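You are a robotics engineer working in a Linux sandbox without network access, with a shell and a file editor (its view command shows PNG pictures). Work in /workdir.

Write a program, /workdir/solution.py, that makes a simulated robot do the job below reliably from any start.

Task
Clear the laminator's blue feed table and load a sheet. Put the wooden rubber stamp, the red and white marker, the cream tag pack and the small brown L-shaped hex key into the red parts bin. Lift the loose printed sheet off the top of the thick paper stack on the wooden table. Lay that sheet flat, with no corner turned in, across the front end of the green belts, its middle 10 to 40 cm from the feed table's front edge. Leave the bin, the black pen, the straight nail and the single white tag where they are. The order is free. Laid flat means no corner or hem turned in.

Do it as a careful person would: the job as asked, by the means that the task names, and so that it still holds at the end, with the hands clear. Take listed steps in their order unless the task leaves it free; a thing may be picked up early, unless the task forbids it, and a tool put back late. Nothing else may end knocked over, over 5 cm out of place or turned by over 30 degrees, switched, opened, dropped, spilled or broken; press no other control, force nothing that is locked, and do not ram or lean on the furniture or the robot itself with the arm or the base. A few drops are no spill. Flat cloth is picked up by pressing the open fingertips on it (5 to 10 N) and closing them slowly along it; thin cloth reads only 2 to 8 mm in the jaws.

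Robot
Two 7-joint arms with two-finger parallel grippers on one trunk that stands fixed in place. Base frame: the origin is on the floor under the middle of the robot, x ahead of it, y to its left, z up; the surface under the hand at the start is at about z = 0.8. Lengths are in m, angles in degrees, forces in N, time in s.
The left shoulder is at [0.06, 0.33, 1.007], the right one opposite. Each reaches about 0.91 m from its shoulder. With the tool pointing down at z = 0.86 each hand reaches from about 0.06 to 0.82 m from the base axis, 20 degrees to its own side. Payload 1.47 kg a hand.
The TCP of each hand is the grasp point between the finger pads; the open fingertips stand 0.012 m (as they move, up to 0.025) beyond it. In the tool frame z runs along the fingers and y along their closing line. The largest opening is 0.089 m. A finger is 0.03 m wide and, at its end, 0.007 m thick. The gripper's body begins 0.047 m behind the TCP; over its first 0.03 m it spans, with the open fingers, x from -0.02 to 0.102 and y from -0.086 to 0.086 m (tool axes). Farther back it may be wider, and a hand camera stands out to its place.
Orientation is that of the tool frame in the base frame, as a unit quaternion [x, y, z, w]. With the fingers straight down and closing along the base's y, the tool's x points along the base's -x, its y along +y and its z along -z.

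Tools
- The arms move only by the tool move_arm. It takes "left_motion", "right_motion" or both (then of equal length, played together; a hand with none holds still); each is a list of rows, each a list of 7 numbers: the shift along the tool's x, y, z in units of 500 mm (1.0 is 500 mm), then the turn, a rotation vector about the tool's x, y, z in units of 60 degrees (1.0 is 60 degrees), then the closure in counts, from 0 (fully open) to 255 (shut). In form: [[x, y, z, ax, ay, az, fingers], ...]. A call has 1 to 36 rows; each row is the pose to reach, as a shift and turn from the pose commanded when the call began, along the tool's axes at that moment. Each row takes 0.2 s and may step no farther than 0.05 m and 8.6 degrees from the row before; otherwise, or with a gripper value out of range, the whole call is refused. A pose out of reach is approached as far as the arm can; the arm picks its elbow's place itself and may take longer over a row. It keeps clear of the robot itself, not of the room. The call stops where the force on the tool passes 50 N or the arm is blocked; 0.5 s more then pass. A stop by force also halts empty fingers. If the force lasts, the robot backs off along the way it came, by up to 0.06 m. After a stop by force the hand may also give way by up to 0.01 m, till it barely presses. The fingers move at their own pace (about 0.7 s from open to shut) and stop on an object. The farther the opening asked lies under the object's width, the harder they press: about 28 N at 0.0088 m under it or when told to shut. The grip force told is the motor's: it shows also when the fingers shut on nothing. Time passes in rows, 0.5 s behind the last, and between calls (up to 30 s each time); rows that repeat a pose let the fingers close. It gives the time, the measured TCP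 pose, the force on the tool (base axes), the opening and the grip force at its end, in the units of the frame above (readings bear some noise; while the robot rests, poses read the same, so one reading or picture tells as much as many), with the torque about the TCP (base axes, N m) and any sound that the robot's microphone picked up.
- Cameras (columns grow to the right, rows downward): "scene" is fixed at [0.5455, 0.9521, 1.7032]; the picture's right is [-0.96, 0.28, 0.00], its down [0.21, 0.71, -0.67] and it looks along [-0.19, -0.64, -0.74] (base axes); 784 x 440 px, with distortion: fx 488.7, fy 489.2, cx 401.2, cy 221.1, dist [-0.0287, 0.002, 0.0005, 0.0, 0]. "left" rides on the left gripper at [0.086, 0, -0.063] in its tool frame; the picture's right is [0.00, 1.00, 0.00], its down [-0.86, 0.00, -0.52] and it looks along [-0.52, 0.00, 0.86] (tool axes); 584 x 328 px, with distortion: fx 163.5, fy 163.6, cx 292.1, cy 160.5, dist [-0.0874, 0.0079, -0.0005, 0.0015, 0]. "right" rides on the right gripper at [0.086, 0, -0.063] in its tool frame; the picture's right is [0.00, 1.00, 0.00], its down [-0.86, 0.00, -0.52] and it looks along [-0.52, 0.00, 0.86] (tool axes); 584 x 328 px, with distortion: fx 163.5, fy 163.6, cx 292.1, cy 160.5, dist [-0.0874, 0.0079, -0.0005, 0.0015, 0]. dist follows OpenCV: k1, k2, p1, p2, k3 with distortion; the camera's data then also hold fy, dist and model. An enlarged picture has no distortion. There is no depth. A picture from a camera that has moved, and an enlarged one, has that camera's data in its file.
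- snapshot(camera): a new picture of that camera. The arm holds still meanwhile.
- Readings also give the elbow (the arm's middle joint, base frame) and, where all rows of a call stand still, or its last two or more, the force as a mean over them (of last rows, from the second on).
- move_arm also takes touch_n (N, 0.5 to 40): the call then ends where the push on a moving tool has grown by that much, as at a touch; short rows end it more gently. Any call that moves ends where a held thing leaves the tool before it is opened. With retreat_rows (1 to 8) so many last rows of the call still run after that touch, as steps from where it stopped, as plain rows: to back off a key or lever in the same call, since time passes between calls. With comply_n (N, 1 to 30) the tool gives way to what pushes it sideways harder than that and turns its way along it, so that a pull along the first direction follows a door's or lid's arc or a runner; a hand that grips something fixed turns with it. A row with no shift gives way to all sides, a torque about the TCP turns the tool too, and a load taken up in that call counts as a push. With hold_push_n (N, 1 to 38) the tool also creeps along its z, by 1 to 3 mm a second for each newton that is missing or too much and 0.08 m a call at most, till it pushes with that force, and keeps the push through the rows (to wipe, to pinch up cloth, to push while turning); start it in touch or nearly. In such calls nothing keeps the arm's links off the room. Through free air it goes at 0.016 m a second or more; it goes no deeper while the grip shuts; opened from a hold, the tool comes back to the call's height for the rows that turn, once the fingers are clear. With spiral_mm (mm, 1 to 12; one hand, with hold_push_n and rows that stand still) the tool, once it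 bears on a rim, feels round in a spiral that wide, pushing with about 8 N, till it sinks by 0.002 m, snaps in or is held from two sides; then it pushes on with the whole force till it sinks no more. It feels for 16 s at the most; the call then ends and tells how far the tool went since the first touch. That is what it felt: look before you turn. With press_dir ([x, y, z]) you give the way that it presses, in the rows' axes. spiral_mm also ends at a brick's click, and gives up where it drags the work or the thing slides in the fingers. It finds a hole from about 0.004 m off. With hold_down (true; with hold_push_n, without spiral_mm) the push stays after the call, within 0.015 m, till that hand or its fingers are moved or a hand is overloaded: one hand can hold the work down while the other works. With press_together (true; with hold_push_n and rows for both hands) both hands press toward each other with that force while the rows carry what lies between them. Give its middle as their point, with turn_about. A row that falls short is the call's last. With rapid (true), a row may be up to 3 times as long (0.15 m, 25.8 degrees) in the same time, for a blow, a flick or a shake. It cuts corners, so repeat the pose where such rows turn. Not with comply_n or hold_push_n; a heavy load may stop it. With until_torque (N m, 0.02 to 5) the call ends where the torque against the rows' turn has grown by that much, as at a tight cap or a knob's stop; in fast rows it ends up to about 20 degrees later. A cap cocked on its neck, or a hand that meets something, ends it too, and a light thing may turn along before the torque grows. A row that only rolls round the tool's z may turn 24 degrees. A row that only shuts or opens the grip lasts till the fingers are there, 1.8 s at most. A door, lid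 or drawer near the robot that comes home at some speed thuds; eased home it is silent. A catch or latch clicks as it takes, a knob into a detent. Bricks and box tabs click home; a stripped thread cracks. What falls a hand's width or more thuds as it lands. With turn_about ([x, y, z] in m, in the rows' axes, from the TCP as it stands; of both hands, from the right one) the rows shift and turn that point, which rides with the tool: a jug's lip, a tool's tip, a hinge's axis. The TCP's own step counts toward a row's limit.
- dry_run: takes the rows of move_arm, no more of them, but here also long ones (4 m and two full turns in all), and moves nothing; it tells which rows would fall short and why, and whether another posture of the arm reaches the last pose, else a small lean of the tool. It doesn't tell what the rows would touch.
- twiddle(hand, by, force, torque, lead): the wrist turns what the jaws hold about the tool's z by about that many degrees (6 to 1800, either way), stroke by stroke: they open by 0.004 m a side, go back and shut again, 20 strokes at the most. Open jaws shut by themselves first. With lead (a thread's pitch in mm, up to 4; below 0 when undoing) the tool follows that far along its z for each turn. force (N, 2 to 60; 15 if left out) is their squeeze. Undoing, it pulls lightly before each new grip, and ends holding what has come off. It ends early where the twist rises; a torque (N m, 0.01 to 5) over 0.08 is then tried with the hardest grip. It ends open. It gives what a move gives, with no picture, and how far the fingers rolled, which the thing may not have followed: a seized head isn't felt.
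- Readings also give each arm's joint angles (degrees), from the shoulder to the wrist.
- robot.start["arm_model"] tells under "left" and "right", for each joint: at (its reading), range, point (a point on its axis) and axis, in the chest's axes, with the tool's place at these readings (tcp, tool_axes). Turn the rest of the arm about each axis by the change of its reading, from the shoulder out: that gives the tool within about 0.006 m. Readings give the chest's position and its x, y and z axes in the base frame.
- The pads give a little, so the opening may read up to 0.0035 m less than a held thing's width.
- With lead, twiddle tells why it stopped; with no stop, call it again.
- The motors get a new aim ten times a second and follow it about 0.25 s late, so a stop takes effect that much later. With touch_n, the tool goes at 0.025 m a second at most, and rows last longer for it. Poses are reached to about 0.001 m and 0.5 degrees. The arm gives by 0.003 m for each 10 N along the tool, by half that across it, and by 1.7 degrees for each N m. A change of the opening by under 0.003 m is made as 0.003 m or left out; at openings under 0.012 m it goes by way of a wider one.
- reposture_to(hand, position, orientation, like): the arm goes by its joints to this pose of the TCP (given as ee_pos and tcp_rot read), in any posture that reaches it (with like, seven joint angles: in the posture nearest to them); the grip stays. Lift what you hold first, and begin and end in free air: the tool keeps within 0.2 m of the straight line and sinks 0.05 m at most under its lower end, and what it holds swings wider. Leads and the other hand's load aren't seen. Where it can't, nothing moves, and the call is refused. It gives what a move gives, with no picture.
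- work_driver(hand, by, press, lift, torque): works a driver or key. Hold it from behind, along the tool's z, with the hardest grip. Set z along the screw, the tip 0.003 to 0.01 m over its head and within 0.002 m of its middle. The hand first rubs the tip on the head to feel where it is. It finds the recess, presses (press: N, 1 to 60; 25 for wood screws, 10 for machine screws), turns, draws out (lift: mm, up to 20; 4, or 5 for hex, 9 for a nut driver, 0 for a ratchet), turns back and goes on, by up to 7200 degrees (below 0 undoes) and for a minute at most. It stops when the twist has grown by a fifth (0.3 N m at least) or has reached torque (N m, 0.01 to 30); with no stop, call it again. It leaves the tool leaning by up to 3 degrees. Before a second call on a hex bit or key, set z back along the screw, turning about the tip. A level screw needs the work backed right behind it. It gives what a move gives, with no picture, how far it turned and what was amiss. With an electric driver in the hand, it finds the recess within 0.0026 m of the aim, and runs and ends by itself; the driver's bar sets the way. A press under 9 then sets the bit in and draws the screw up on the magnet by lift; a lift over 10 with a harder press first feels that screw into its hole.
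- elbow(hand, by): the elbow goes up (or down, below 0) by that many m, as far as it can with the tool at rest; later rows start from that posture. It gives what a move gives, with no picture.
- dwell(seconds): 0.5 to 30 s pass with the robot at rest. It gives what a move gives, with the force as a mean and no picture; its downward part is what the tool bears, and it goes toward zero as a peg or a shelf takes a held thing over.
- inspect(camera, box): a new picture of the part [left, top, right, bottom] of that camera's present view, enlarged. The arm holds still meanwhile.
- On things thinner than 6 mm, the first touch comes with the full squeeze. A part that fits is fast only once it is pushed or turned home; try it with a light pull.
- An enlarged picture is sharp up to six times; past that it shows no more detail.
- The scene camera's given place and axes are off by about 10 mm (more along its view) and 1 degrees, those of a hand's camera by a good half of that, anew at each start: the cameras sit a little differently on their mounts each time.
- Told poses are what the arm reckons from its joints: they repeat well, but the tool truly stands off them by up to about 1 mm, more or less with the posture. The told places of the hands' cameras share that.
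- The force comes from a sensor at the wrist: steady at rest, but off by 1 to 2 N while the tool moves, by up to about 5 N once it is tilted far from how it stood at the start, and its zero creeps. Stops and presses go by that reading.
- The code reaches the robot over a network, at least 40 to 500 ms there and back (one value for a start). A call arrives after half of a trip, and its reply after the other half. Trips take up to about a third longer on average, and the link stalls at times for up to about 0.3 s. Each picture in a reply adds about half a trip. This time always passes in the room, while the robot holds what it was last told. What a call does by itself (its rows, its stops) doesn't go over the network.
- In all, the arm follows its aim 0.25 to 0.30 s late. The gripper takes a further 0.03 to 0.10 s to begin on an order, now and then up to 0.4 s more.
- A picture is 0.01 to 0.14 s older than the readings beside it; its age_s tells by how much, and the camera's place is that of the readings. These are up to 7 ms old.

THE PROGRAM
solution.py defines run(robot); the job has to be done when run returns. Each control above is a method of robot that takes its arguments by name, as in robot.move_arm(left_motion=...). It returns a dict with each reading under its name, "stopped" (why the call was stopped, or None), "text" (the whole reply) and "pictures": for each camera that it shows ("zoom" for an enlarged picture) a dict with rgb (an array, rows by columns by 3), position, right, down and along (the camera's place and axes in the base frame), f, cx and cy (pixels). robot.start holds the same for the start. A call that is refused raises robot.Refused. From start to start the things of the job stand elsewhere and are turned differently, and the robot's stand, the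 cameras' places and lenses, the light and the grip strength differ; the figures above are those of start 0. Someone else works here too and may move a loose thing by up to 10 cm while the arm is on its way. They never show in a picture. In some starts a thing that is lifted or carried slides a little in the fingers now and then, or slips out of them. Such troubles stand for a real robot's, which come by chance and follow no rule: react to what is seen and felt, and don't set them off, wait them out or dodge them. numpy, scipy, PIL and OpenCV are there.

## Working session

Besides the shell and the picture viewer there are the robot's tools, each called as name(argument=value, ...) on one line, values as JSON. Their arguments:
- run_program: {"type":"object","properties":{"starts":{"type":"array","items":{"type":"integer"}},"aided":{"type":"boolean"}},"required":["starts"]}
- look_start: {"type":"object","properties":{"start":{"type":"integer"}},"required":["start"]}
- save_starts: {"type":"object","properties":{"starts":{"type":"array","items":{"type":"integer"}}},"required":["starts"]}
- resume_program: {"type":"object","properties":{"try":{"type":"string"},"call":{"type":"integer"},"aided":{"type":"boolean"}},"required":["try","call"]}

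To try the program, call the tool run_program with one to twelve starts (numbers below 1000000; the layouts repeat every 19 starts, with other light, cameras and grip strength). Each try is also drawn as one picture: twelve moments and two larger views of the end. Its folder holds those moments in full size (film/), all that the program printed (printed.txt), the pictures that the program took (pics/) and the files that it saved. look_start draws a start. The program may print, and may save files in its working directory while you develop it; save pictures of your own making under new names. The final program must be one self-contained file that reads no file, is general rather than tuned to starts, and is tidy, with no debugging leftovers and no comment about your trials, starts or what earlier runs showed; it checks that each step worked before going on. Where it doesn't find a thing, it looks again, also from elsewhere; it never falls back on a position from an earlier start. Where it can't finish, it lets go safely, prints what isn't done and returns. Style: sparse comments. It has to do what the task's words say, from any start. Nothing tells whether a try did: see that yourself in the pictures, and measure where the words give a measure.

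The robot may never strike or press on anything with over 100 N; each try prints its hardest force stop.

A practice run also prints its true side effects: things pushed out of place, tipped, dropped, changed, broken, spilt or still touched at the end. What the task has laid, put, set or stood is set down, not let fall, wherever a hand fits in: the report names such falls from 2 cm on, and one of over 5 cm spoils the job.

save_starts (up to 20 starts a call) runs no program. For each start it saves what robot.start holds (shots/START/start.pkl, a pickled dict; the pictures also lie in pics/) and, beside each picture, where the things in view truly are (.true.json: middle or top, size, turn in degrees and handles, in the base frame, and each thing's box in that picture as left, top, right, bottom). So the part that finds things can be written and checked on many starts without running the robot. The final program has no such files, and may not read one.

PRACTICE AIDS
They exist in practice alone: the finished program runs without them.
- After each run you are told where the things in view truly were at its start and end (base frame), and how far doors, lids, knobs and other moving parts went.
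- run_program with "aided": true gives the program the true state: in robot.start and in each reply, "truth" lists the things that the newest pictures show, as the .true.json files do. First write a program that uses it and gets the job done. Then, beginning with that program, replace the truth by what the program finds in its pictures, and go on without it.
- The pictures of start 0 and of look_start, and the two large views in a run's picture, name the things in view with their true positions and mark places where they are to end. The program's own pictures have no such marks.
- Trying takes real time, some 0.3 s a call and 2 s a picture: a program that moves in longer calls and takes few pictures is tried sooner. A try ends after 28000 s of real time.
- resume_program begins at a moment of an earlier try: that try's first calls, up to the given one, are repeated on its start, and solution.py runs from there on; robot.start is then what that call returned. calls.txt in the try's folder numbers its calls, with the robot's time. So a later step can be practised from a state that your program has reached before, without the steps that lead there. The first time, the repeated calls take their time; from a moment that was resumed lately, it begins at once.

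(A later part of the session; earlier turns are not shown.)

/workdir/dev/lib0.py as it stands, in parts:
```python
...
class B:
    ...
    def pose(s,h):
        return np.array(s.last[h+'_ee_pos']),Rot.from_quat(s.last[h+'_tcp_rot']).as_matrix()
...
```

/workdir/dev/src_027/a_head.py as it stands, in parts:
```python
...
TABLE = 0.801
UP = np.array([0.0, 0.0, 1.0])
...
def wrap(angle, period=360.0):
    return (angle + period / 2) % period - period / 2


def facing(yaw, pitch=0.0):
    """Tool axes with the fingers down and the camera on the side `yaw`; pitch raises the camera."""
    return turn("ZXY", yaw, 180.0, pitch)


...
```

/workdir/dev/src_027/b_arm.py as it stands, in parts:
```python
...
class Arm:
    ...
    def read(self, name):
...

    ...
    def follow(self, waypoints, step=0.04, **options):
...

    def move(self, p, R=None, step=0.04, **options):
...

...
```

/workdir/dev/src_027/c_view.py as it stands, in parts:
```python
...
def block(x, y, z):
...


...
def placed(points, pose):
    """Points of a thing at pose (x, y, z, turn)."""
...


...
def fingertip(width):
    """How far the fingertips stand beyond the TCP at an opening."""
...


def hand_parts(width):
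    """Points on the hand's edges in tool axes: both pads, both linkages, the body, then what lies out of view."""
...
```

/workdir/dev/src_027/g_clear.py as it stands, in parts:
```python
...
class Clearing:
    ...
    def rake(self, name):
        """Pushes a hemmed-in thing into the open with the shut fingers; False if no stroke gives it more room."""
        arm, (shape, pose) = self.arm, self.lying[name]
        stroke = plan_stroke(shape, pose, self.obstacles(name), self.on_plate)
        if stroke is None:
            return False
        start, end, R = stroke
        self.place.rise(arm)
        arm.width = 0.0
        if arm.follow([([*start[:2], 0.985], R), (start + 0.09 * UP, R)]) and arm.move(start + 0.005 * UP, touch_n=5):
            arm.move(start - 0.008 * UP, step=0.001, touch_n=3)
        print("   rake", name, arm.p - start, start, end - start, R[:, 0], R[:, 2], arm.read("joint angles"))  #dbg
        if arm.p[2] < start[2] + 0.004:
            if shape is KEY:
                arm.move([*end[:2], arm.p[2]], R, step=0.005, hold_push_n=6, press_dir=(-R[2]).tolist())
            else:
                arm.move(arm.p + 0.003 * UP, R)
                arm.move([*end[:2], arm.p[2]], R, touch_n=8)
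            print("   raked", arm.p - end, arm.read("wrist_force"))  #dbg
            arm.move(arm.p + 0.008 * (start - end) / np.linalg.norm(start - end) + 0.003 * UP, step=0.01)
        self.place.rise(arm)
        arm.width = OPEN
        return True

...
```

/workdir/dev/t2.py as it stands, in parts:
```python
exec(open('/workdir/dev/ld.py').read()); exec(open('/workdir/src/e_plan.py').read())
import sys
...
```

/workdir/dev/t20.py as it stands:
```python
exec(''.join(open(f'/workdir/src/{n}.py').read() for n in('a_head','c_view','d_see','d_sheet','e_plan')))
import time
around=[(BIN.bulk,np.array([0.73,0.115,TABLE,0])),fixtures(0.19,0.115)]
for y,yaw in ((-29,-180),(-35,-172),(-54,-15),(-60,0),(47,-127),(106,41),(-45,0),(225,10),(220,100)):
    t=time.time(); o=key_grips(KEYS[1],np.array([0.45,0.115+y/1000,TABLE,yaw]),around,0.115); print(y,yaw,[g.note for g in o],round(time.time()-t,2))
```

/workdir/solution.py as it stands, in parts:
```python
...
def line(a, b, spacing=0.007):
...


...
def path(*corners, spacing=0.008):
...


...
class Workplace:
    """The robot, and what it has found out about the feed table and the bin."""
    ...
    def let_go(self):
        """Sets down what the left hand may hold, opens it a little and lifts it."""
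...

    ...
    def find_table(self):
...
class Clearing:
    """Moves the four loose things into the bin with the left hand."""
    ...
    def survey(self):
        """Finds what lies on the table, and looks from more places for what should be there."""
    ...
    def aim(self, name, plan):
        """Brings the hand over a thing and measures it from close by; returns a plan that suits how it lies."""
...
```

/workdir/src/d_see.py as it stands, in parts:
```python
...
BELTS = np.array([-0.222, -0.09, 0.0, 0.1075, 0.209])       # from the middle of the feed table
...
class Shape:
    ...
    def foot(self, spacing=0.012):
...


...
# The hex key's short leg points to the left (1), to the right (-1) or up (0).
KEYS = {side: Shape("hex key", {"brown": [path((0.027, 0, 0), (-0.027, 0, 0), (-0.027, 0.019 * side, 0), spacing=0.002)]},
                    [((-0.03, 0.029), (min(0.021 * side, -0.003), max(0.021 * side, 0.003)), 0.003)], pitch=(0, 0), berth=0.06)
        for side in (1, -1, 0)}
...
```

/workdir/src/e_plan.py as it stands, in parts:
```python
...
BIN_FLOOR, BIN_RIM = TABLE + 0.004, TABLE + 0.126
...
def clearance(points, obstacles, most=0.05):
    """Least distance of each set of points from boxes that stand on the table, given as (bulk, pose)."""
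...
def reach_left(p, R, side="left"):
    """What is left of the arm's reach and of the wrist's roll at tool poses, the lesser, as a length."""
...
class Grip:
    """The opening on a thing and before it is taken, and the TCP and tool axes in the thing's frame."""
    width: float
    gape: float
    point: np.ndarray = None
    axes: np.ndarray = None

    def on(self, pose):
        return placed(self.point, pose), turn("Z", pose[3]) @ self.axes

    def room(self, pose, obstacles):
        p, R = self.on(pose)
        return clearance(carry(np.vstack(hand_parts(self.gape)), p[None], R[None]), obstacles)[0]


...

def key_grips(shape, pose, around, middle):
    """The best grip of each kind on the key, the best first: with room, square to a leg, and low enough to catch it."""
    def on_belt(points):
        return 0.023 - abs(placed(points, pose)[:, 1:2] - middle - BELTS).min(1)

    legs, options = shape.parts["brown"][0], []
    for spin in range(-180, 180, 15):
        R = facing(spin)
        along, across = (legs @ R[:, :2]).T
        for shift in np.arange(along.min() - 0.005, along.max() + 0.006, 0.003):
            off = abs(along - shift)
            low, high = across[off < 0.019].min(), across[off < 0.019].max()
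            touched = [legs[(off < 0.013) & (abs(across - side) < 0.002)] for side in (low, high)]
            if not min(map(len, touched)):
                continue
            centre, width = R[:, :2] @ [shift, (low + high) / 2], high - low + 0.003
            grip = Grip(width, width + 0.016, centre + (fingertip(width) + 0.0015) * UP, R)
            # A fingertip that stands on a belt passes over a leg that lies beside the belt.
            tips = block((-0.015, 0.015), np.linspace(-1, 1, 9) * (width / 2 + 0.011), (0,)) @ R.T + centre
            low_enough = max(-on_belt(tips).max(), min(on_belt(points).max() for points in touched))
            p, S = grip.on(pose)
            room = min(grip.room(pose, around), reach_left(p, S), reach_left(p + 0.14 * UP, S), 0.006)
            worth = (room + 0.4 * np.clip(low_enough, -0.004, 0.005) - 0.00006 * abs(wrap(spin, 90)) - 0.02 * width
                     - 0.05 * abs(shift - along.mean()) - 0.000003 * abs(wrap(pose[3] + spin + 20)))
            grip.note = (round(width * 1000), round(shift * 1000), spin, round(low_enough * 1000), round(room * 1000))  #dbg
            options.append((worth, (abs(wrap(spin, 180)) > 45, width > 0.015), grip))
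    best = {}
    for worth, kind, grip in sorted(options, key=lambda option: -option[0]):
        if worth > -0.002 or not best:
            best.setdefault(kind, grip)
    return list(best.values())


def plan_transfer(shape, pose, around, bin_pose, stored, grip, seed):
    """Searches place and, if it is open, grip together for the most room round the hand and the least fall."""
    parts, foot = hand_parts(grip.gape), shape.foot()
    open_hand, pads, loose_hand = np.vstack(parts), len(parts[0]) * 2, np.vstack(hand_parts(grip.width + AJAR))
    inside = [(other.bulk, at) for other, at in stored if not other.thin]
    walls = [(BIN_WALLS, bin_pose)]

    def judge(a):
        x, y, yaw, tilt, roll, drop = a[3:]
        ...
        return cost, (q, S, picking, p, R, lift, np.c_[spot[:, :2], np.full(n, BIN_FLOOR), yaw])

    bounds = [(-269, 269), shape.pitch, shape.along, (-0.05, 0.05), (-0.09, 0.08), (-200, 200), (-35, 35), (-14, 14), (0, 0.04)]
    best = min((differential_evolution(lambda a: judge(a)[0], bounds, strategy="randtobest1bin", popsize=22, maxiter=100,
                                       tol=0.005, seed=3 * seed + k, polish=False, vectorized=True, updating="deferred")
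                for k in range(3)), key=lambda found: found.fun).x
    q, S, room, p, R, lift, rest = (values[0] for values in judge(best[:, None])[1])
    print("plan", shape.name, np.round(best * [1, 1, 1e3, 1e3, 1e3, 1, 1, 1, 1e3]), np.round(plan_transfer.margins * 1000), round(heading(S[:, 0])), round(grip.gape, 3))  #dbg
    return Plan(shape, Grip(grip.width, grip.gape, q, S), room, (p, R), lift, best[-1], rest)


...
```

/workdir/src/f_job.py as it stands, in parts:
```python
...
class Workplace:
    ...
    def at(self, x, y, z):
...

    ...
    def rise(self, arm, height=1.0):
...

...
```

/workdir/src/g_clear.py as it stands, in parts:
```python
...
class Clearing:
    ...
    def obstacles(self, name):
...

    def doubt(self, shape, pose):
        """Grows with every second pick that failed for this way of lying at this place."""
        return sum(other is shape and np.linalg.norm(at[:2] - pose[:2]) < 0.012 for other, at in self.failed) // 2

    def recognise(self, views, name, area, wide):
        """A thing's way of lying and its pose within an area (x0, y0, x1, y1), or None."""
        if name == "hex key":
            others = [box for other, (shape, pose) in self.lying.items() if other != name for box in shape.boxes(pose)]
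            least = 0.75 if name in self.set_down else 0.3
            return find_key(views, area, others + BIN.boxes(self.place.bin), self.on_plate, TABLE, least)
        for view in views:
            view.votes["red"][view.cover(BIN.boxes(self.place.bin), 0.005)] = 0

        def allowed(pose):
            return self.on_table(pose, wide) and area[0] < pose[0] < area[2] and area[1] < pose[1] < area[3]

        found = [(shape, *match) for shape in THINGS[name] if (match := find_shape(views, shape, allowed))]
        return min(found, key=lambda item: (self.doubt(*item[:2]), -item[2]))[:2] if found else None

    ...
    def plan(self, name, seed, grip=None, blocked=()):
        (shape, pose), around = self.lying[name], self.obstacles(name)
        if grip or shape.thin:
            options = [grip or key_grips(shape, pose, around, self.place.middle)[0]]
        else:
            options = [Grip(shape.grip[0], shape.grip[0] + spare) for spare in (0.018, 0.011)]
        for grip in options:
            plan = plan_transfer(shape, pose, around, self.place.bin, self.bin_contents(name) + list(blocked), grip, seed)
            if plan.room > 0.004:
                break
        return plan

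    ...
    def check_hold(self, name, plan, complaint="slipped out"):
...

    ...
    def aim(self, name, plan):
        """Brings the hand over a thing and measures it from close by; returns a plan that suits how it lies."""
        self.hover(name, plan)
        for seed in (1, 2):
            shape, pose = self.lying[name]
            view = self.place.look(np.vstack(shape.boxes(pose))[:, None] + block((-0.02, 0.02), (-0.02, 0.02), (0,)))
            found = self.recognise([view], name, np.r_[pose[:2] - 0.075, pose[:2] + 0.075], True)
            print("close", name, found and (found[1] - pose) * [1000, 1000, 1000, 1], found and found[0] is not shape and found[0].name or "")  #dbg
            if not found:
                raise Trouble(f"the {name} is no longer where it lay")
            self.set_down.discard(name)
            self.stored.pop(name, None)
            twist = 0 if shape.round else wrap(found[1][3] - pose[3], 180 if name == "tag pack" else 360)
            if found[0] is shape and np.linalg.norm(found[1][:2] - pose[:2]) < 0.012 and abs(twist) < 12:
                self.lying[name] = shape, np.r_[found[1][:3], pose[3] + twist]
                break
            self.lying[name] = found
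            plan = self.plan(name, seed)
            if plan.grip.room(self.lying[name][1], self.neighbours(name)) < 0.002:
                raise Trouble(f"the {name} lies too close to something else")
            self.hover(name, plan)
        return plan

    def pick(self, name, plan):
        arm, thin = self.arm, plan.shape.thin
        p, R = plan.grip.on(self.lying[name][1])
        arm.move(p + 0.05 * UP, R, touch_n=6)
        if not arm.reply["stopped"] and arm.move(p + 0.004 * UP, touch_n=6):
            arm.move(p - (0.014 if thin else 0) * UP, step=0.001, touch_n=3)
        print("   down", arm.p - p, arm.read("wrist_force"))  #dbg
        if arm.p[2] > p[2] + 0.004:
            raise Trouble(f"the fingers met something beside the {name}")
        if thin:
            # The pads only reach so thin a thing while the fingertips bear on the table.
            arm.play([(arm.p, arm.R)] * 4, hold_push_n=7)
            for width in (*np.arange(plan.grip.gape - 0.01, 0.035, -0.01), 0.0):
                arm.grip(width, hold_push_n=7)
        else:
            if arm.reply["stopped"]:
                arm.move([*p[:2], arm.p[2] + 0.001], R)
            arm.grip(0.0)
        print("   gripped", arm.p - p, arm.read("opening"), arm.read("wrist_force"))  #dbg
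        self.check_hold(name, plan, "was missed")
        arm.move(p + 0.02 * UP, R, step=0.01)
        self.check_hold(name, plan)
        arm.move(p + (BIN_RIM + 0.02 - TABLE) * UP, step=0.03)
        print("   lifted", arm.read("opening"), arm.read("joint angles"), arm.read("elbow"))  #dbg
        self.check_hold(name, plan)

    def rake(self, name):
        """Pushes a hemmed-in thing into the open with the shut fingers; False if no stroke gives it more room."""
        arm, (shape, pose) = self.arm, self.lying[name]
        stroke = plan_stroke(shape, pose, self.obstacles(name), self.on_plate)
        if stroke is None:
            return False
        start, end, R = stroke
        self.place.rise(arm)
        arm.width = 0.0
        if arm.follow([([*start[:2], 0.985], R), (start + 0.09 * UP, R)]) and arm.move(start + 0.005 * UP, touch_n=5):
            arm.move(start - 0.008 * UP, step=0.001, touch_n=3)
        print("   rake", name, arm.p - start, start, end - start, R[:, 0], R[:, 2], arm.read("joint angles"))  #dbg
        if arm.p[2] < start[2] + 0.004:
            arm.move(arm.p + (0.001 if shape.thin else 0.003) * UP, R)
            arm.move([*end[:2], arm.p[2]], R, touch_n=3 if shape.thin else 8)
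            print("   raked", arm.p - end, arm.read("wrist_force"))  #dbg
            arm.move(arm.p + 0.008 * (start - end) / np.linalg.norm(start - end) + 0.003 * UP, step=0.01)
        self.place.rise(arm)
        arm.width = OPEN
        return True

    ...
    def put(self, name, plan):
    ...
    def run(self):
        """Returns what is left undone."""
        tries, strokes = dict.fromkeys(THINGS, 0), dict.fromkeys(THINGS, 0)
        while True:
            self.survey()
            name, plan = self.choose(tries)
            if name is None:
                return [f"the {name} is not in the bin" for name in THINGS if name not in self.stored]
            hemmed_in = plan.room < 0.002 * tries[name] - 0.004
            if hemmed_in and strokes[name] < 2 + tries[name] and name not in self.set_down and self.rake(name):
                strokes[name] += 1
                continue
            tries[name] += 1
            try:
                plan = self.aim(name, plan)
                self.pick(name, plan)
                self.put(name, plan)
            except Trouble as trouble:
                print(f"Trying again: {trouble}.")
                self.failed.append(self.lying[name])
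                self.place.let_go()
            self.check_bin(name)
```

```bash
cd /workdir && grep -c "carried 0.0$" runs/028_*/log.txt; python3 - <<'E'
def sub(f,a,b):
    s=open(f).read(); assert s.count(a)==1,(f,a,s.count(a))
    open(f,'w').write(s.replace(a,b))
e='src/e_plan.py'
s=open(e).read()
a=s.index('def key_grips'); b=s.index('def plan_transfer')
s=s[:a]+'''def key_grips(shape, pose, around, middle):
    """The best grip of each kind on the key, the best first. Only the one over its bend is firm enough to carry it."""
    def on_belt(points):
        return 0.023 - abs(placed(points, pose)[:, 1:2] - middle - BELTS).min(1)

    legs, options = shape.parts["brown"][0], []
    for spin in range(-180, 180, 15):
        R, crosswise = facing(spin), abs(wrap(spin, 180)) > 45
        along, across = (legs @ R[:, :2]).T
        for shift in np.arange(along.min() - 0.005, along.max() + 0.006, 0.003):
            off = along - shift
            low, high = across[abs(off) < 0.019].min(), across[abs(off) < 0.019].max()
            touched = [(abs(off) < 0.013) & (abs(across - side) < 0.002) for side in (low, high)]
            if not all(side.any() for side in touched):
                continue
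            centre, width = R[:, :2] @ [shift, (low + high) / 2], high - low + 0.003
            firm = not crosswise and abs(off[-1]) < 0.013 and abs(off[27]) < 0.013
            grip = Grip(width, width + 0.016, centre + (fingertip(width) + 0.0015) * UP, R, firm)
            # A fingertip that stands on a belt passes over a leg that lies beside the belt.
            tips = block((-0.015, 0.015), np.linspace(-1, 1, 9) * (width / 2 + 0.011), (0,)) @ R.T + centre
            catch = max(-on_belt(tips).max(), min(on_belt(legs[side]).max() for side in touched))
            p, S = grip.on(pose)
            room = min(grip.room(pose, around), reach_left(p, S), reach_left(p + 0.14 * UP, S), 0.006)
            worth = (room + 0.4 * np.clip(catch, -0.006, 0.005) + 0.0025 * firm - 0.00006 * abs(wrap(spin, 90))
                     - 0.06 * max(abs(off[side].mean()) for side in touched) - 0.000003 * abs(wrap(pose[3] + spin + 20)))
            grip.note = (firm, round(width * 1000), round(shift * 1000), spin, round(catch * 1000), round(room * 1000))  #dbg
            options.append((worth, (crosswise, width > 0.015, firm), grip))
    best = {}
    for worth, kind, grip in sorted(options, key=lambda option: -option[0]):
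        if worth > -0.002 or not best:
            best.setdefault(kind, grip)
    return list(best.values())


def key_shift(shape, pose, grip, around, middle, allowed):
    """A short, free way along the table that brings the key's bend onto the middle of a belt."""
    p, R = grip.on(pose)
    moving = np.vstack([np.vstack(hand_parts(grip.gape)) @ R.T + p, placed(shape.foot(), pose)])
    bend = placed(shape.parts["brown"][0][20:].mean(0), pose)
    shifts = block(np.arange(-0.1, 0.101, 0.02), middle + BELTS - bend[1], (0,))
    rooms = np.array([clearance(moving + k * shifts[:, None], around, 0.04) for k in np.linspace(0, 1, 9)])
    free = (rooms.min(0) > np.minimum(rooms[0] - 0.001, 0.004)) & allowed(bend + shifts - [0.04, 0, 0])
    return shifts[np.argmax(free + rooms[-1] - 0.2 * np.linalg.norm(shifts, axis=1))] * free.any()


'''+s[b:]
s=s.replace('''    axes: np.ndarray = None

''','''    axes: np.ndarray = None
    firm: bool = True

''').replace("Grip(grip.width, grip.gape, q, S)","Grip(grip.width, grip.gape, q, S, grip.firm)")
open(e,'w').write(s)
g='src/g_clear.py'
sub(g,'''    def doubt(self, shape, pose):
        """Grows with every second pick that failed for this way of lying at this place."""
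        return sum(other is shape and np.linalg.norm(at[:2] - pose[:2]) < 0.012 for other, at in self.failed) // 2
''','''    def failures(self, shape, pose):
        """How many picks failed for this way of lying at this place."""
        return sum(other is shape and np.linalg.norm(at[:2] - pose[:2]) < 0.015 for other, at in self.failed)
''')
sub(g,"(self.doubt(*item[:2]), -item[2])","(self.failures(*item[:2]) // 2, -item[2])")
sub(g,'''        if grip or shape.thin:
            options = [grip or key_grips(shape, pose, around, self.place.middle)[0]]
''','''        if grip:
            options = [grip]
        elif shape.thin:
            kinds = key_grips(shape, pose, around, self.place.middle)
            options = [kinds[self.failures(shape, pose) % len(kinds)]]
            print("   key grips", [k.note for k in kinds], options[0].note, round(1000 * (pose[1] - self.place.middle)), round(pose[3]))  #dbg
''')
sub(g,'''            if found[0] is shape and np.linalg.norm(found[1][:2] - pose[:2]) < 0.012 and abs(twist) < 12:''',
'''            if found[0] is shape and np.linalg.norm(found[1][:2] - pose[:2]) < (0.003 if shape.thin else 0.012) and abs(twist) < 12:''')
sub(g,'''        self.check_hold(name, plan, "was missed")
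        arm.move(p + 0.02 * UP, R, step=0.01)
        self.check_hold(name, plan)
        arm.move(p + (BIN_RIM + 0.02 - TABLE) * UP, step=0.03)
        print("   lifted", arm.read("opening"), arm.read("joint angles"), arm.read("elbow"))  #dbg
        self.check_hold(name, plan)
''','''        self.check_hold(name, plan, "was missed")

    def lift(self, name, plan):
        p, R = plan.grip.on(self.lying[name][1])
        for height, step in ((0.02, 0.01), (BIN_RIM + 0.02 - TABLE, 0.03)):
            self.arm.move(p + height * UP, R, step)
            self.check_hold(name, plan)
        print("   lifted", self.arm.read("opening"), self.arm.read("joint angles"), self.arm.read("elbow"))  #dbg

    def shift(self, name, plan):
        """Moves the key, just clear of the table, to where it can be gripped firmly."""
        arm, (shape, pose) = self.arm, self.lying[name]
        p, R = plan.grip.on(pose)
        end = p + key_shift(shape, pose, plan.grip, self.obstacles(name), self.place.middle, self.on_plate)
        if arm.follow([(p + 0.008 * UP, R), (end + 0.008 * UP, R)], step=0.01):
            arm.move(end - 0.003 * UP, step=0.002, touch_n=3)
        print("   shifted", end - p, arm.read("opening"))  #dbg
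        arm.grip(arm.read("opening") + 0.012)
        self.place.rise(arm)
''')
sub(g,'''            arm.move(arm.p + (0.001 if shape.thin else 0.003) * UP, R)
            arm.move([*end[:2], arm.p[2]], R, touch_n=3 if shape.thin else 8)
''','''            arm.move(arm.p + 0.003 * UP, R)
            arm.move([*end[:2], arm.p[2]], R, touch_n=8)
''')
sub(g,"hemmed_in = plan.room < 0.002 * tries[name] - 0.004","hemmed_in = plan.room < 0.002 * tries[name] - 0.004 and not plan.shape.thin")
sub(g,'''                self.pick(name, plan)
                self.put(name, plan)
''','''                self.pick(name, plan)
                if not plan.grip.firm:
                    self.shift(name, plan)
                    continue
                self.lift(name, plan)
                self.put(name, plan)
''')
E
python3 dev/t20.py; python3 - <<'E'
exec(''.join(open(f'/workdir/src/{n}.py').read() for n in('a_head','c_view','d_see')))
for s in KEYS: l=KEYS[s].parts['brown'][0]; print(len(l), l[26:30], l[-1], l[20:].mean(0))
E
```

```text
runs/028_start0/log.txt:0
runs/028_start1/log.txt:0
runs/028_start3/log.txt:0
runs/028_start4/log.txt:1
-29 -180 [(False, 57, 13, 90, 4, 6), (False, 3, -21, -90, 2, 6), (np.True_, 22, 25, -180, -7, 6), (np.False_, 3, 1, -180, -6, 6), (np.False_, 30, 11, -165, -15, 6)] 0.16
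-35 -172 [(np.False_, 3, -32, -180, 2, 6), (np.True_, 22, 22, -180, -6, 6), (False, 57, 10, 90, 2, 6), (False, 3, -21, -90, -2, 6), (np.False_, 30, 11, -165, -11, 6)] 0.15
-54 -15 [(False, 55, -6, -75, 4, 6), (np.True_, 22, -23, 0, -9, 6), (np.False_, 3, -5, 0, -2, 6), (False, 3, -21, -90, -6, 6), (np.False_, 30, -10, 15, -7, 6)] 0.14
-60 0 [(False, 57, 13, 90, 5, 6), (np.True_, 22, -23, 0, -5, 6), (False, 3, -21, -90, 1, 6), (np.False_, 3, 1, 0, -5, 6), (np.False_, 21, -18, -15, -11, 6)] 0.14
47 -127 [(np.True_, 22, 16, -180, 5, 6), (np.False_, 3, 1, -180, 5, 6), (False, 3, 22, 90, 10, 6), (np.False_, 30, -10, 15, 5, 6), (False, 57, 4, 90, -16, 6)] 0.15
106 41 [(np.True_, 22, -23, 0, 14, 6), (np.False_, 3, 1, 0, 23, 6), (False, 57, -3, -90, 8, 6), (False, 3, -21, -90, 18, 6), (np.False_, 21, -18, -15, 9, 6)] 0.17
-45 0 [(np.False_, 3, 1, 0, 10, 6), (False, 57, 0, -90, 7, 6), (np.True_, 22, -23, 0, -10, 6), (False, 3, -21, -90, -3, 6), (np.False_, 21, -18, -15, -10, 6)] 0.17
225 10 [(False, 60, 5, -105, 0, 3)] 0.17
220 100 [(np.True_, 22, 25, -180, 4, 6), (np.False_, 3, 7, -180, 23, 6), (np.False_, 21, -18, -15, 4, 6), (False, 13, -29, -60, 5, 6)] 0.17
39 [[-0.02314286  0.          0.        ]
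 [-0.02507143  0.          0.        ]
 [-0.027       0.          0.        ]
 [-0.027       0.0019      0.        ]] [-0.027  0.019  0.   ] [-0.02334586  0.0055      0.        ]
39 [[-0.02314286  0.          0.        ]
 [-0.02507143  0.          0.        ]
 [-0.027       0.          0.        ]
 [-0.027      -0.0019      0.        ]] [-0.027 -0.019  0.   ] [-0.02334586 -0.0055      0.        ]
30 [[-0.02314286  0.          0.        ]
 [-0.02507143  0.          0.        ]
 [-0.027       0.          0.        ]
 [-0.027       0.          0.        ]] [-0.027  0.     0.   ] [-0.02005714  0.          0.        ]
```

```bash
cd /workdir && python3 - <<'E'
def sub(f,a,b):
    s=open(f).read(); assert s.count(a)==1,(f,a,s.count(a))
    open(f,'w').write(s.replace(a,b))
e='src/e_plan.py'
sub(e,'''    legs, options = shape.parts["brown"][0], []''','''    legs, short_leg, options = np.vstack(shape.parts["brown"]), shape.parts["brown"][1], []''')
sub(e,"firm = not crosswise and abs(off[-1]) < 0.013 and abs(off[27]) < 0.013","firm = not crosswise and abs(off[-len(short_leg):]).max() < 0.013")
sub(e,"0.0025 * firm","0.0014 * firm")
sub(e,"(crosswise, width > 0.015, firm)","(firm, crosswise, width > 0.04)")
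sub(e,"grip.note = (firm,","grip.note = (int(firm),")
sub(e,'''shape.parts["brown"][0][20:].mean(0)''','''shape.parts["brown"][1].mean(0)''')
sub('src/d_see.py','''[path((0.027, 0, 0), (-0.027, 0, 0), (-0.027, 0.019 * side, 0), spacing=0.002)]}''','''[line((-0.027, 0, 0), end, 0.002) for end in ((0.027, 0, 0), (-0.027, 0.019 * side, 0))]}''')
E
python3 dev/t20.py
cat > dev/e15.py <<'E'


def run(robot):
    import sys; sys.stdout = open("log.txt", "w", 1); np.set_printoptions(precision=4, suppress=True, linewidth=200)
    place = Workplace(robot); place.find_table(); c = Clearing(place); c.survey(); arm = place.left
    rng = np.random.default_rng(int(robot.start["pictures"]["left"]["rgb"].sum()))
    name = "hex key"
    done = 0
    for k in range(26):
        if done == 9: break
        try:
            plan = c.plan(name, k)
            plan = c.aim(name, plan)
            shape, pose = c.lying[name]; g = plan.grip; around = c.obstacles(name)
            c.pick(name, plan)
            if not g.firm:
                c.shift(name, plan); print("TRY shift"); c.survey(); continue
            c.lift(name, plan)
            print("TRY OK", arm.read("opening")); done += 1
        except Trouble as t:
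            print("TRY FAIL", t, arm.read("opening"))
            c.failed.append(c.lying[name]); place.let_go(); c.survey()
            if name not in c.lying: break
            continue
        c.failed = []
        for _ in range(900):
            new = np.r_[place.at(rng.uniform(0.15, 0.42), rng.uniform(-0.13, 0.23), TABLE), rng.uniform(-180, 180)]
            if done % 4: new[1] = place.middle + rng.choice([-0.045, -0.045, 0.054, 0.158]) + rng.uniform(-0.018, 0.018); new[3] = rng.choice([0, 180]) + rng.normal(0, 15)
            p, R = g.on(new)
            if clearance(placed(shape.foot(), new)[None], around)[0] > 0.02 and g.room(new, around) > 0.004 and reach_left(p + 0.16 * UP, R) > 0.02: break
        arm.follow([([*arm.p[:2], 0.985], arm.R), ([*p[:2], 0.985], R), (p + 0.012 * UP, R)])
        print("   carried", arm.read("opening"))
        arm.move(p - 0.003 * UP, step=0.002, touch_n=3)
        arm.grip(arm.read("opening") + 0.008); arm.move(arm.p + 0.04 * UP, step=0.01)
        c.lying[name] = shape, new + [0.002, 0.003, 0, 0]
E
cat src/[a-y]_*.py dev/e15.py > solution.py
```

```text
-29 -180 [(0, 57, 13, 90, 4, 6), (0, 3, -21, -90, 2, 6), (1, 22, 25, -180, -7, 6), (0, 3, 1, -180, -6, 6), (0, 55, -6, -135, -19, 6)] 0.19
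-35 -172 [(0, 3, -32, -180, 2, 6), (0, 57, 10, 90, 2, 6), (1, 22, 22, -180, -6, 6), (0, 3, -21, -90, -2, 6), (0, 55, -6, -135, -14, 6)] 0.17
-54 -15 [(0, 55, -6, -75, 4, 6), (0, 3, -5, 0, -2, 6), (1, 22, -23, 0, -9, 6), (0, 3, -21, -90, -6, 6), (0, 55, 6, 45, -7, 6)] 0.18
-60 0 [(0, 57, 13, 90, 5, 6), (0, 3, -21, -90, 1, 6), (1, 22, -23, 0, -5, 6), (0, 3, 1, 0, -5, 6), (0, 55, 6, 45, -18, 6)] 0.16
47 -127 [(1, 22, 16, -180, 5, 6), (0, 3, 1, -180, 5, 6), (0, 3, 22, 90, 10, 6), (0, 57, 4, 90, -16, 6), (0, 55, 6, 45, -1, 6)] 0.15
106 41 [(1, 22, -23, 0, 14, 6), (0, 3, 1, 0, 23, 6), (0, 57, -3, -90, 8, 6), (0, 3, -21, -90, 18, 6), (0, 55, -6, -135, 8, 6)] 0.14
-45 0 [(0, 3, 1, 0, 10, 6), (0, 57, 0, -90, 7, 6), (1, 22, -23, 0, -10, 6), (0, 3, -21, -90, -3, 6), (0, 55, 6, 45, -21, 6)] 0.14
225 10 [(0, 60, 5, -105, 0, 3)] 0.14
220 100 [(1, 22, 25, -180, 4, 6), (0, 3, 7, -180, 23, 6), (0, 13, -29, -60, 5, 6)] 0.15
```

run_program(starts=[2,14,4,12], aided=true)

```text
start 2: the program ran to its end; ended at 1030 s after 460 calls; force stops 0; side effects: none; picture: runs/030_start2/film.png
truly, at the start (base frame, m): rubber stamp middle [0.509, 0.171, 0.84], turned -124.0 degrees; parts bin middle [0.73, 0.11, 0.864], turned 0.0 degrees; hex key middle [0.501, 0.019, 0.803], turned 103.0 degrees; outsize tag pack middle [0.326, 0.111, 0.819], turned 101.0 degrees; marker pen middle [0.403, -0.043, 0.809], turned -14.0 degrees; printed sheet middle [0.395, 0.711, 1.048], its own corners [[0.2, 0.905, 1.048], [0.291, 0.457, 1.048], [0.59, 0.518, 1.048], [0.499, 0.966, 1.048]], 100% lying open; feed belts top [0.44, 0.115, 0.802], turned -90.0 degrees; guide clamp screw middle [0.5, 0.488, 0.859], turned to 0.0 degrees (shut 0.0, open 180.0); blank tag middle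 [0.487, 0.411, 0.8], its own corners [[0.434, 0.421, 0.8], [0.443, 0.38, 0.8], [0.539, 0.401, 0.8], [0.53, 0.442, 0.8]], 100% lying open; pen cap middle [0.551, 0.393, 0.805], turned -89.0 degrees; side guide middle [0.576, 0.397, 0.823], slid to 0.0 (shut 0.0, open 0.03); printed sheet bundle middle [0.394, 0.741, 1.032], turned -79.0 degrees
truly, at the end (base frame, m): rubber stamp middle [0.509, 0.169, 0.84], turned -127.0 degrees; parts bin middle [0.73, 0.11, 0.864], turned 0.0 degrees; hex key middle [0.586, 0.337, 0.803], turned -173.0 degrees; outsize tag pack middle [0.326, 0.111, 0.819], turned 101.0 degrees; marker pen middle [0.403, -0.043, 0.809], turned -14.0 degrees; printed sheet middle [0.395, 0.711, 1.048], its own corners [[0.2, 0.905, 1.048], [0.291, 0.457, 1.048], [0.59, 0.518, 1.048], [0.499, 0.966, 1.048]], 100% lying open; feed belts top [0.44, 0.115, 0.802], turned -90.0 degrees; front belt roller middle [0.254, 0.116, 0.774], turned to 0.0 degrees (shut 0.0, open 360.0)
truly, parts that move: guide clamp screw turns from 0 (shut) to 180 (open) degrees: 0 at the start, 0 to 0 on the way, 0 at the end; side guide slides from 0 (shut) to 30 (open) mm: 0 at the start, 0 to 0 on the way, 0 at the end; front belt roller turns from 0 (shut) to 360 (open) degrees: 0 at the start, 0 to 0 on the way, 0 at the end; conveyor belts slides from 0 (shut) to 500000 (open) mm: 0 at the start, 0 to 0.3 on the way, 0.3 at the end

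start 14: the program ran to its end; ended at 1100 s after 438 calls; force stops 0; side effects: none; picture: runs/030_start14/film.png
truly, at the start (base frame, m): rubber stamp middle [0.492, 0.156, 0.84], turned 6.0 degrees; parts bin middle [0.73, 0.16, 0.864], turned 0.0 degrees; hex key middle [0.444, 0.373, 0.803], turned -96.0 degrees; outsize tag pack middle [0.394, 0.22, 0.819], turned 22.0 degrees; marker pen middle [0.548, 0.03, 0.809], turned 1.0 degrees; printed sheet middle [0.395, 0.761, 1.048], its own corners [[0.2, 0.955, 1.048], [0.291, 0.507, 1.048], [0.59, 0.568, 1.048], [0.499, 1.016, 1.048]], 100% lying open; feed belts top [0.44, 0.165, 0.802], turned -90.0 degrees
truly, at the end (base frame, m): rubber stamp middle [0.492, 0.156, 0.84], turned 6.0 degrees; parts bin middle [0.73, 0.16, 0.864], turned 0.0 degrees; hex key middle [0.562, 0.302, 0.803], turned 42.0 degrees; outsize tag pack middle [0.394, 0.22, 0.819], turned 22.0 degrees; marker pen middle [0.548, 0.03, 0.809], turned 1.0 degrees; printed sheet middle [0.395, 0.761, 1.048], its own corners [[0.2, 0.955, 1.048], [0.291, 0.507, 1.048], [0.59, 0.568, 1.048], [0.499, 1.016, 1.048]], 100% lying open; feed belts top [0.44, 0.165, 0.802], turned -90.0 degrees; side guide middle [0.575, 0.447, 0.823], slid to 0.0 (shut 0.0, open 0.03); pen cap middle [0.551, 0.443, 0.805], turned -89.0 degrees; pen middle [0.599, 0.443, 0.804], turned -89.0 degrees; blank tag middle [0.486, 0.461, 0.8], its own corners [[0.434, 0.471, 0.8], [0.443, 0.43, 0.8], [0.539, 0.451, 0.8], [0.53, 0.492, 0.8]], 100% lying open; guide clamp screw middle [0.5, 0.538, 0.859], turned to 0.0 degrees (shut 0.0, open 180.0); front belt roller middle [0.254, 0.166, 0.774], turned to 0.0 degrees (shut 0.0, open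 360.0)
truly, parts that move: front belt roller turns from 0 (shut) to 360 (open) degrees: 0 at the start, 0 to 0 on the way, 0 at the end; side guide slides from 0 (shut) to 30 (open) mm: 0 at the start, 0 to 0 on the way, 0 at the end; guide clamp screw turns from 0 (shut) to 180 (open) degrees: 0 at the start, 0 to 0 on the way, 0 at the end; conveyor belts slides from 0 (shut) to 500000 (open) mm: 0.4 at the start, 0.4 to 0.4 on the way, 0.4 at the end

start 4: the program ran to its end; ended at 626 s after 306 calls; force stops 1, the hardest at 50 N; side effects: none; picture: runs/030_start4/film.png
truly, at the start (base frame, m): rubber stamp middle [0.563, 0.269, 0.84], turned -76.0 degrees; parts bin middle [0.73, 0.16, 0.864], turned 0.0 degrees; hex key middle [0.417, 0.071, 0.803], turned -66.0 degrees; outsize tag pack middle [0.524, 0.213, 0.819], turned -26.0 degrees; marker pen middle [0.396, -0.002, 0.809], turned -171.0 degrees; printed sheet middle [0.395, 0.761, 1.048], its own corners [[0.2, 0.955, 1.048], [0.291, 0.507, 1.048], [0.59, 0.568, 1.048], [0.499, 1.016, 1.048]], 100% lying open; feed belts top [0.44, 0.165, 0.802], turned -90.0 degrees
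truly, at the end (base frame, m): rubber stamp middle [0.563, 0.269, 0.84], turned -76.0 degrees; parts bin middle [0.73, 0.16, 0.864], turned 0.0 degrees; hex key middle [0.54, 0.129, 0.802], turned 41.0 degrees; outsize tag pack middle [0.524, 0.213, 0.819], turned -26.0 degrees; marker pen middle [0.396, -0.002, 0.809], turned -171.0 degrees; printed sheet middle [0.395, 0.761, 1.048], its own corners [[0.2, 0.955, 1.048], [0.291, 0.507, 1.048], [0.59, 0.568, 1.048], [0.499, 1.016, 1.048]], 100% lying open; feed belts top [0.44, 0.165, 0.802], turned -90.0 degrees; front belt roller middle [0.254, 0.166, 0.774], turned to 0.0 degrees (shut 0.0, open 360.0); pen cap middle [0.551, 0.443, 0.805], turned -89.0 degrees; side guide middle [0.576, 0.447, 0.823], slid to 0.0 (shut 0.0, open 0.03); pen middle [0.599, 0.443, 0.804], turned -89.0 degrees; blank tag middle [0.487, 0.461, 0.8], its own corners [[0.434, 0.471, 0.8], [0.443, 0.43, 0.8], [0.539, 0.451, 0.8], [0.53, 0.492, 0.8]], 100% lying open; guide clamp screw middle [0.5, 0.538, 0.859], turned to 0.0 degrees (shut 0.0, open 180.0)
truly, parts that move: front belt roller turns from 0 (shut) to 360 (open) degrees: 0 at the start, 0 to 0 on the way, 0 at the end; side guide slides from 0 (shut) to 30 (open) mm: 0 at the start, 0 to 0 on the way, 0 at the end; guide clamp screw turns from 0 (shut) to 180 (open) degrees: 0 at the start, 0 to 0 on the way, 0 at the end

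start 12: the program ran to its end; ended at 582 s after 276 calls; force stops 0; side effects: none; picture: runs/030_start12/film.png
truly, at the start (base frame, m): rubber stamp middle [0.608, 0.113, 0.84], turned 77.0 degrees; parts bin middle [0.73, 0.11, 0.864], turned 0.0 degrees; hex key middle [0.385, -0.059, 0.803], turned -31.0 degrees; outsize tag pack middle [0.428, 0.187, 0.819], turned -124.0 degrees; marker pen middle [0.531, -0.029, 0.809], turned 7.0 degrees; printed sheet middle [0.395, 0.711, 1.048], its own corners [[0.2, 0.905, 1.048], [0.291, 0.457, 1.048], [0.59, 0.518, 1.048], [0.499, 0.966, 1.048]], 100% lying open; feed belts top [0.44, 0.115, 0.802], turned -90.0 degrees
truly, at the end (base frame, m): rubber stamp middle [0.608, 0.113, 0.84], turned 77.0 degrees; parts bin middle [0.73, 0.11, 0.864], turned 0.0 degrees; hex key middle [0.45, 0.066, 0.802], turned 30.0 degrees; outsize tag pack middle [0.428, 0.187, 0.819], turned -124.0 degrees; marker pen middle [0.531, -0.029, 0.809], turned 7.0 degrees; printed sheet middle [0.395, 0.711, 1.048], its own corners [[0.2, 0.905, 1.048], [0.291, 0.457, 1.048], [0.59, 0.518, 1.048], [0.499, 0.966, 1.048]], 100% lying open; feed belts top [0.44, 0.115, 0.802], turned -90.0 degrees; front belt roller middle [0.254, 0.116, 0.774], turned to 0.0 degrees (shut 0.0, open 360.0); pen cap middle [0.551, 0.393, 0.805], turned -89.0 degrees; blank tag middle [0.487, 0.411, 0.8], its own corners [[0.434, 0.421, 0.8], [0.443, 0.38, 0.8], [0.539, 0.401, 0.8], [0.53, 0.442, 0.8]], 100% lying open; side guide middle [0.576, 0.397, 0.823], slid to 0.0 (shut 0.0, open 0.03); pen middle [0.599, 0.393, 0.804], turned -89.0 degrees; nail middle [0.592, 0.43, 0.801], turned -32.0 degrees; guide clamp screw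 middle [0.5, 0.488, 0.859], turned to 0.0 degrees (shut 0.0, open 180.0)
truly, parts that move: front belt roller turns from 0 (shut) to 360 (open) degrees: 0 at the start, 0 to 0 on the way, 0 at the end; side guide slides from 0 (shut) to 30 (open) mm: 0 at the start, 0 to 0 on the way, 0 at the end; guide clamp screw turns from 0 (shut) to 180 (open) degrees: 0 at the start, 0 to 0 on the way, 0 at the end
```

```bash
cd /workdir && cat > dev/ks.py <<'E'
import sys,re,glob
for d in sorted(glob.glob(f'/workdir/runs/{sys.argv[1]}_*')):
    print('==',d.split('/')[-1]); last='';sh=''
    for l in open(d+'/log.txt'):
        if 'key grips' in l: last=l[l.rindex(']')+2:].strip()
        elif 'shifted' in l: sh=l.strip()[8:]
        elif l.startswith('TRY'): print(last,'|',l.strip()[4:].replace('the hex key ',''),sh); sh=''
        elif '50 N' in l or 'short' in l or 'carried 0.0\n' in l: print('   !',l.strip()[:30],l.strip()[-52:])
E
python3 dev/ks.py 030
```

```text
== 030_start12
(1, 22, -23, 0, 19, 6) -180 -64 | OK 0.0216 
(0, 3, 7, -180, 4, 6) -58 43 | shift [ 0.02   -0.0205  0.    ] 0.0032
(1, 22, -23, 0, 18, 6) -79 42 | OK 0.0216 
(0, 57, -9, -90, 4, 6) -54 -4 | shift [-0.08   -0.0462  0.    ] 0.0564
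(1, 22, -23, 0, 12, 6) -100 -7 | OK 0.0216 
(0, 3, 1, 0, 13, 6) 157 -1 | shift [-0.04  -0.054  0.   ] 0.0032
(1, 22, -23, 0, 14, 6) 100 8 | OK 0.0216 
(1, 22, -23, 0, 9, 6) -108 -52 | OK 0.0216 
(0, 3, -5, 0, 1, 6) 171 13 | shift [ 0.02   -0.0683  0.    ] 0.0036
(1, 22, -23, 0, 15, 6) 102 10 | OK 0.0216 
(0, 3, 1, 0, 6, 6) -47 -6 | shift [-0.1    -0.0494  0.    ] 0.0032
(1, 22, -23, 0, 15, 6) -96 7 | OK 0.0216 
(0, 3, -2, 0, 13, 6) 50 -6 | shift [-0.02    0.0445  0.    ] 0.0032
(1, 22, -23, 0, 15, 6) 94 -7 | OK 0.0216 
(0, 3, 7, 0, 7, 6) 181 35 | shift [ 0.     -0.0617  0.    ] 0.0032
(1, 22, -23, 0, 18, 6) 116 39 | OK 0.0216 
== 030_start14
(0, 3, -17, -180, 19, 6) 210 -127 | shift [ 0.     -0.0156  0.    ] 0.0031
(0, 3, 1, -180, 18, 6) 193 -125 | shift [0.     0.0011 0.    ] 0.0031
(0, 3, 1, -180, 18, 6) 193 -126 | shift [0.     0.0009 0.    ] 0.0031
(0, 3, 1, -180, 19, 6) 194 -127 | shift [0.     0.0001 0.    ] 0.0031
(0, 3, 1, -180, 18, 6) 194 -127 | shift [0.     0.0008 0.    ] 0.0031
(0, 3, 1, -180, 18, 6) 194 -128 | shift [0.     0.0013 0.    ] 0.0031
(0, 3, 1, -180, 18, 6) 194 -129 | shift [0.     0.0011 0.    ] 0.0031
(0, 3, 1, -180, 19, 6) 195 -129 | shift [0.     0.0007 0.    ] 0.0031
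(0, 3, 1, -180, 19, 6) 195 -129 | shift [0.     0.0007 0.    ] 0.0031
(0, 3, 1, -180, 19, 6) 194 -130 | shift [ 0.06   -0.1004  0.    ] 0.0031
(1, 22, 25, -180, 17, 6) 93 -132 | OK 0.0218 
(0, 3, 16, 0, 4, 6) -30 24 | shift [ 0.     -0.1892  0.    ] 0.0031
(1, 22, -23, 0, 17, 6) -220 25 | OK 0.0218 
(0, 3, -5, 0, 1, 6) -38 7 | FAIL was missed 0.0 
(0, 3, 1, 0, 7, 6) -45 11 | shift [ 0.02   -0.0304  0.    ] 0.0037
(1, 22, -23, 0, 15, 6) -76 10 | OK 0.0218 
(0, 3, 22, -90, 11, 6) -56 7 | shift [-0.02   -0.0218  0.    ] 0.0031
(1, 22, -23, 0, 14, 6) -77 11 | OK 0.0218 
(1, 22, 25, -180, 5, 6) 128 -100 | OK 0.0218 
(1, 22, 25, -180, 4, 6) 151 -180 | OK 0.0218 
(0, 3, 1, -180, 11, 6) 161 173 | shift [0. 0. 0.] 0.0031
(0, 3, 1, -180, 11, 6) 161 173 | shift [0. 0. 0.] 0.0031
(0, 3, 1, -180, 11, 6) 161 174 | shift [-0.1    -0.0591  0.    ] 0.0031
(1, 22, 25, -180, 15, 6) 101 172 | OK 0.0218 
(0, 3, 1, -180, 6, 6) -41 181 | shift [ 0.     -0.0547  0.    ] 0.0031
(1, 22, 25, -180, 15, 6) -98 -183 | OK 0.0218 
== 030_start2
(0, 3, 1, -180, 22, 6) -95 75 | shift [0.     0.0281 0.    ] 0.0033
(1, 22, 25, -180, 19, 6) -66 73 | OK 0.0216 
(0, 3, 1, -180, 14, 6) 158 177 | shift [0. 0. 0.] 0.0033
(0, 3, 1, -180, 14, 6) 158 176 | shift [0. 0. 0.] 0.0033
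(0, 3, 1, -180, 13, 6) 157 177 | shift [0. 0. 0.] 0.0033
(0, 3, 1, -180, 12, 6) 156 178 | shift [0. 0. 0.] 0.0033
(0, 3, 1, -180, 11, 6) 155 178 | shift [0. 0. 0.] 0.0033
(0, 3, 1, -180, 10, 6) 154 178 | shift [0. 0. 0.] 0.0033
(0, 3, 1, -180, 9, 6) 153 178 | shift [0. 0. 0.] 0.0033
(0, 3, 1, -180, 10, 6) 153 180 | shift [0. 0. 0.] 0.0033
(0, 3, 1, -180, 10, 6) 153 -180 | shift [0. 0. 0.] 0.0033
(0, 3, 1, -180, 9, 6) 152 -180 | shift [0. 0. 0.] 0.0033
(0, 3, 1, -180, 8, 6) 151 -180 | shift [0. 0. 0.] 0.0033
(0, 3, 1, -180, 7, 6) 151 -179 | shift [0. 0. 0.] 0.0036
(0, 3, 1, -180, 6, 6) 150 -178 | shift [0. 0. 0.] 0.0036
(0, 3, 1, -180, 6, 6) 150 -176 | shift [0. 0. 0.] 0.0033
(0, 3, 1, -180, 5, 6) 149 -175 | shift [0. 0. 0.] 0.0036
(0, 3, 7, -180, 4, 6) 148 -174 | shift [0. 0. 0.] 0.0033
(0, 3, 7, -180, 4, 6) 148 -173 | shift [0. 0. 0.] 0.0033
(0, 3, 7, -180, 4, 6) 148 -172 | shift [0. 0. 0.] 0.0033
(0, 3, 7, -180, 3, 6) 147 -171 | FAIL was missed 0.0 
(0, 60, -6, 75, 4, 6) 147 -169 | shift [0.     0.0677 0.    ] 0.0573
(0, 57, 4, 90, 21, 6) 210 177 | shift [0.     0.0092 0.    ] 0.0564
(0, 57, 7, 90, 7, 6) 222 173 | shift [ 0.     -0.0005  0.    ] 0.0561
(0, 3, -21, -90, 20, 6) 224 163 | shift [0.     0.0028 0.    ] 0.0033
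(0, 3, -21, -90, 22, 6) 227 163 | shift [0.     0.0014 0.    ] 0.0036
== 030_start4
(1, 22, -23, 0, 5, 6) -97 -97 | OK 0.0215 
   ! stop left stopped in row 2 (le adings [0.3668, 0.1172, 0.8281] [-0.2, 0.8, 3.7] 0.0
(0, 3, 22, 90, 4, 6) -58 18 | FAIL was missed 0.0 
(0, 60, -13, -105, 6, 6) -59 15 | shift [ 0.     -0.0316  0.    ] 0.0622
(1, 22, -23, 0, 12, 6) -88 16 | OK 0.0215 
(0, 57, -12, -90, 4, 6) -57 4 | shift [ 0.     -0.0425  0.    ] 0.0559
(1, 22, -23, 0, 5, 6) -93 -8 | OK 0.0215 
(0, 3, 1, 0, 12, 6) 159 -9 | shift [-0.02   -0.0618  0.    ] 0.0033
(1, 22, -23, 0, 14, 6) 97 -4 | OK 0.0215 
(0, 3, 4, 0, 6, 6) -59 -64 | shift [ 0.     -0.0591  0.    ] 0.0033
(1, 22, -23, 0, 16, 6) -115 -65 | OK 0.0215 
(0, 3, -5, 0, 3, 6) 68 9 | FAIL was missed 0.0 
(0, 60, 5, -105, 5, 6) 68 13 | shift [-0.04    0.0401  0.    ] 0.0581
(1, 22, -23, 0, 6, 6) 110 6 | OK 0.0215 
(0, 3, 22, 0, 5, 6) 147 8 | shift [-0.02   -0.0398  0.    ] 0.0033
(1, 22, -23, 0, 16, 6) 105 15 | OK 0.0215 
(0, 3, 10, 0, 5, 6) -49 12 | shift [ 0.02   -0.0399  0.    ] 0.0033
(1, 22, -23, 0, 16, 6) -89 21 | OK 0.0215 
(1, 22, -26, 0, 5, 6) -127 55 | OK 0.0215 
```

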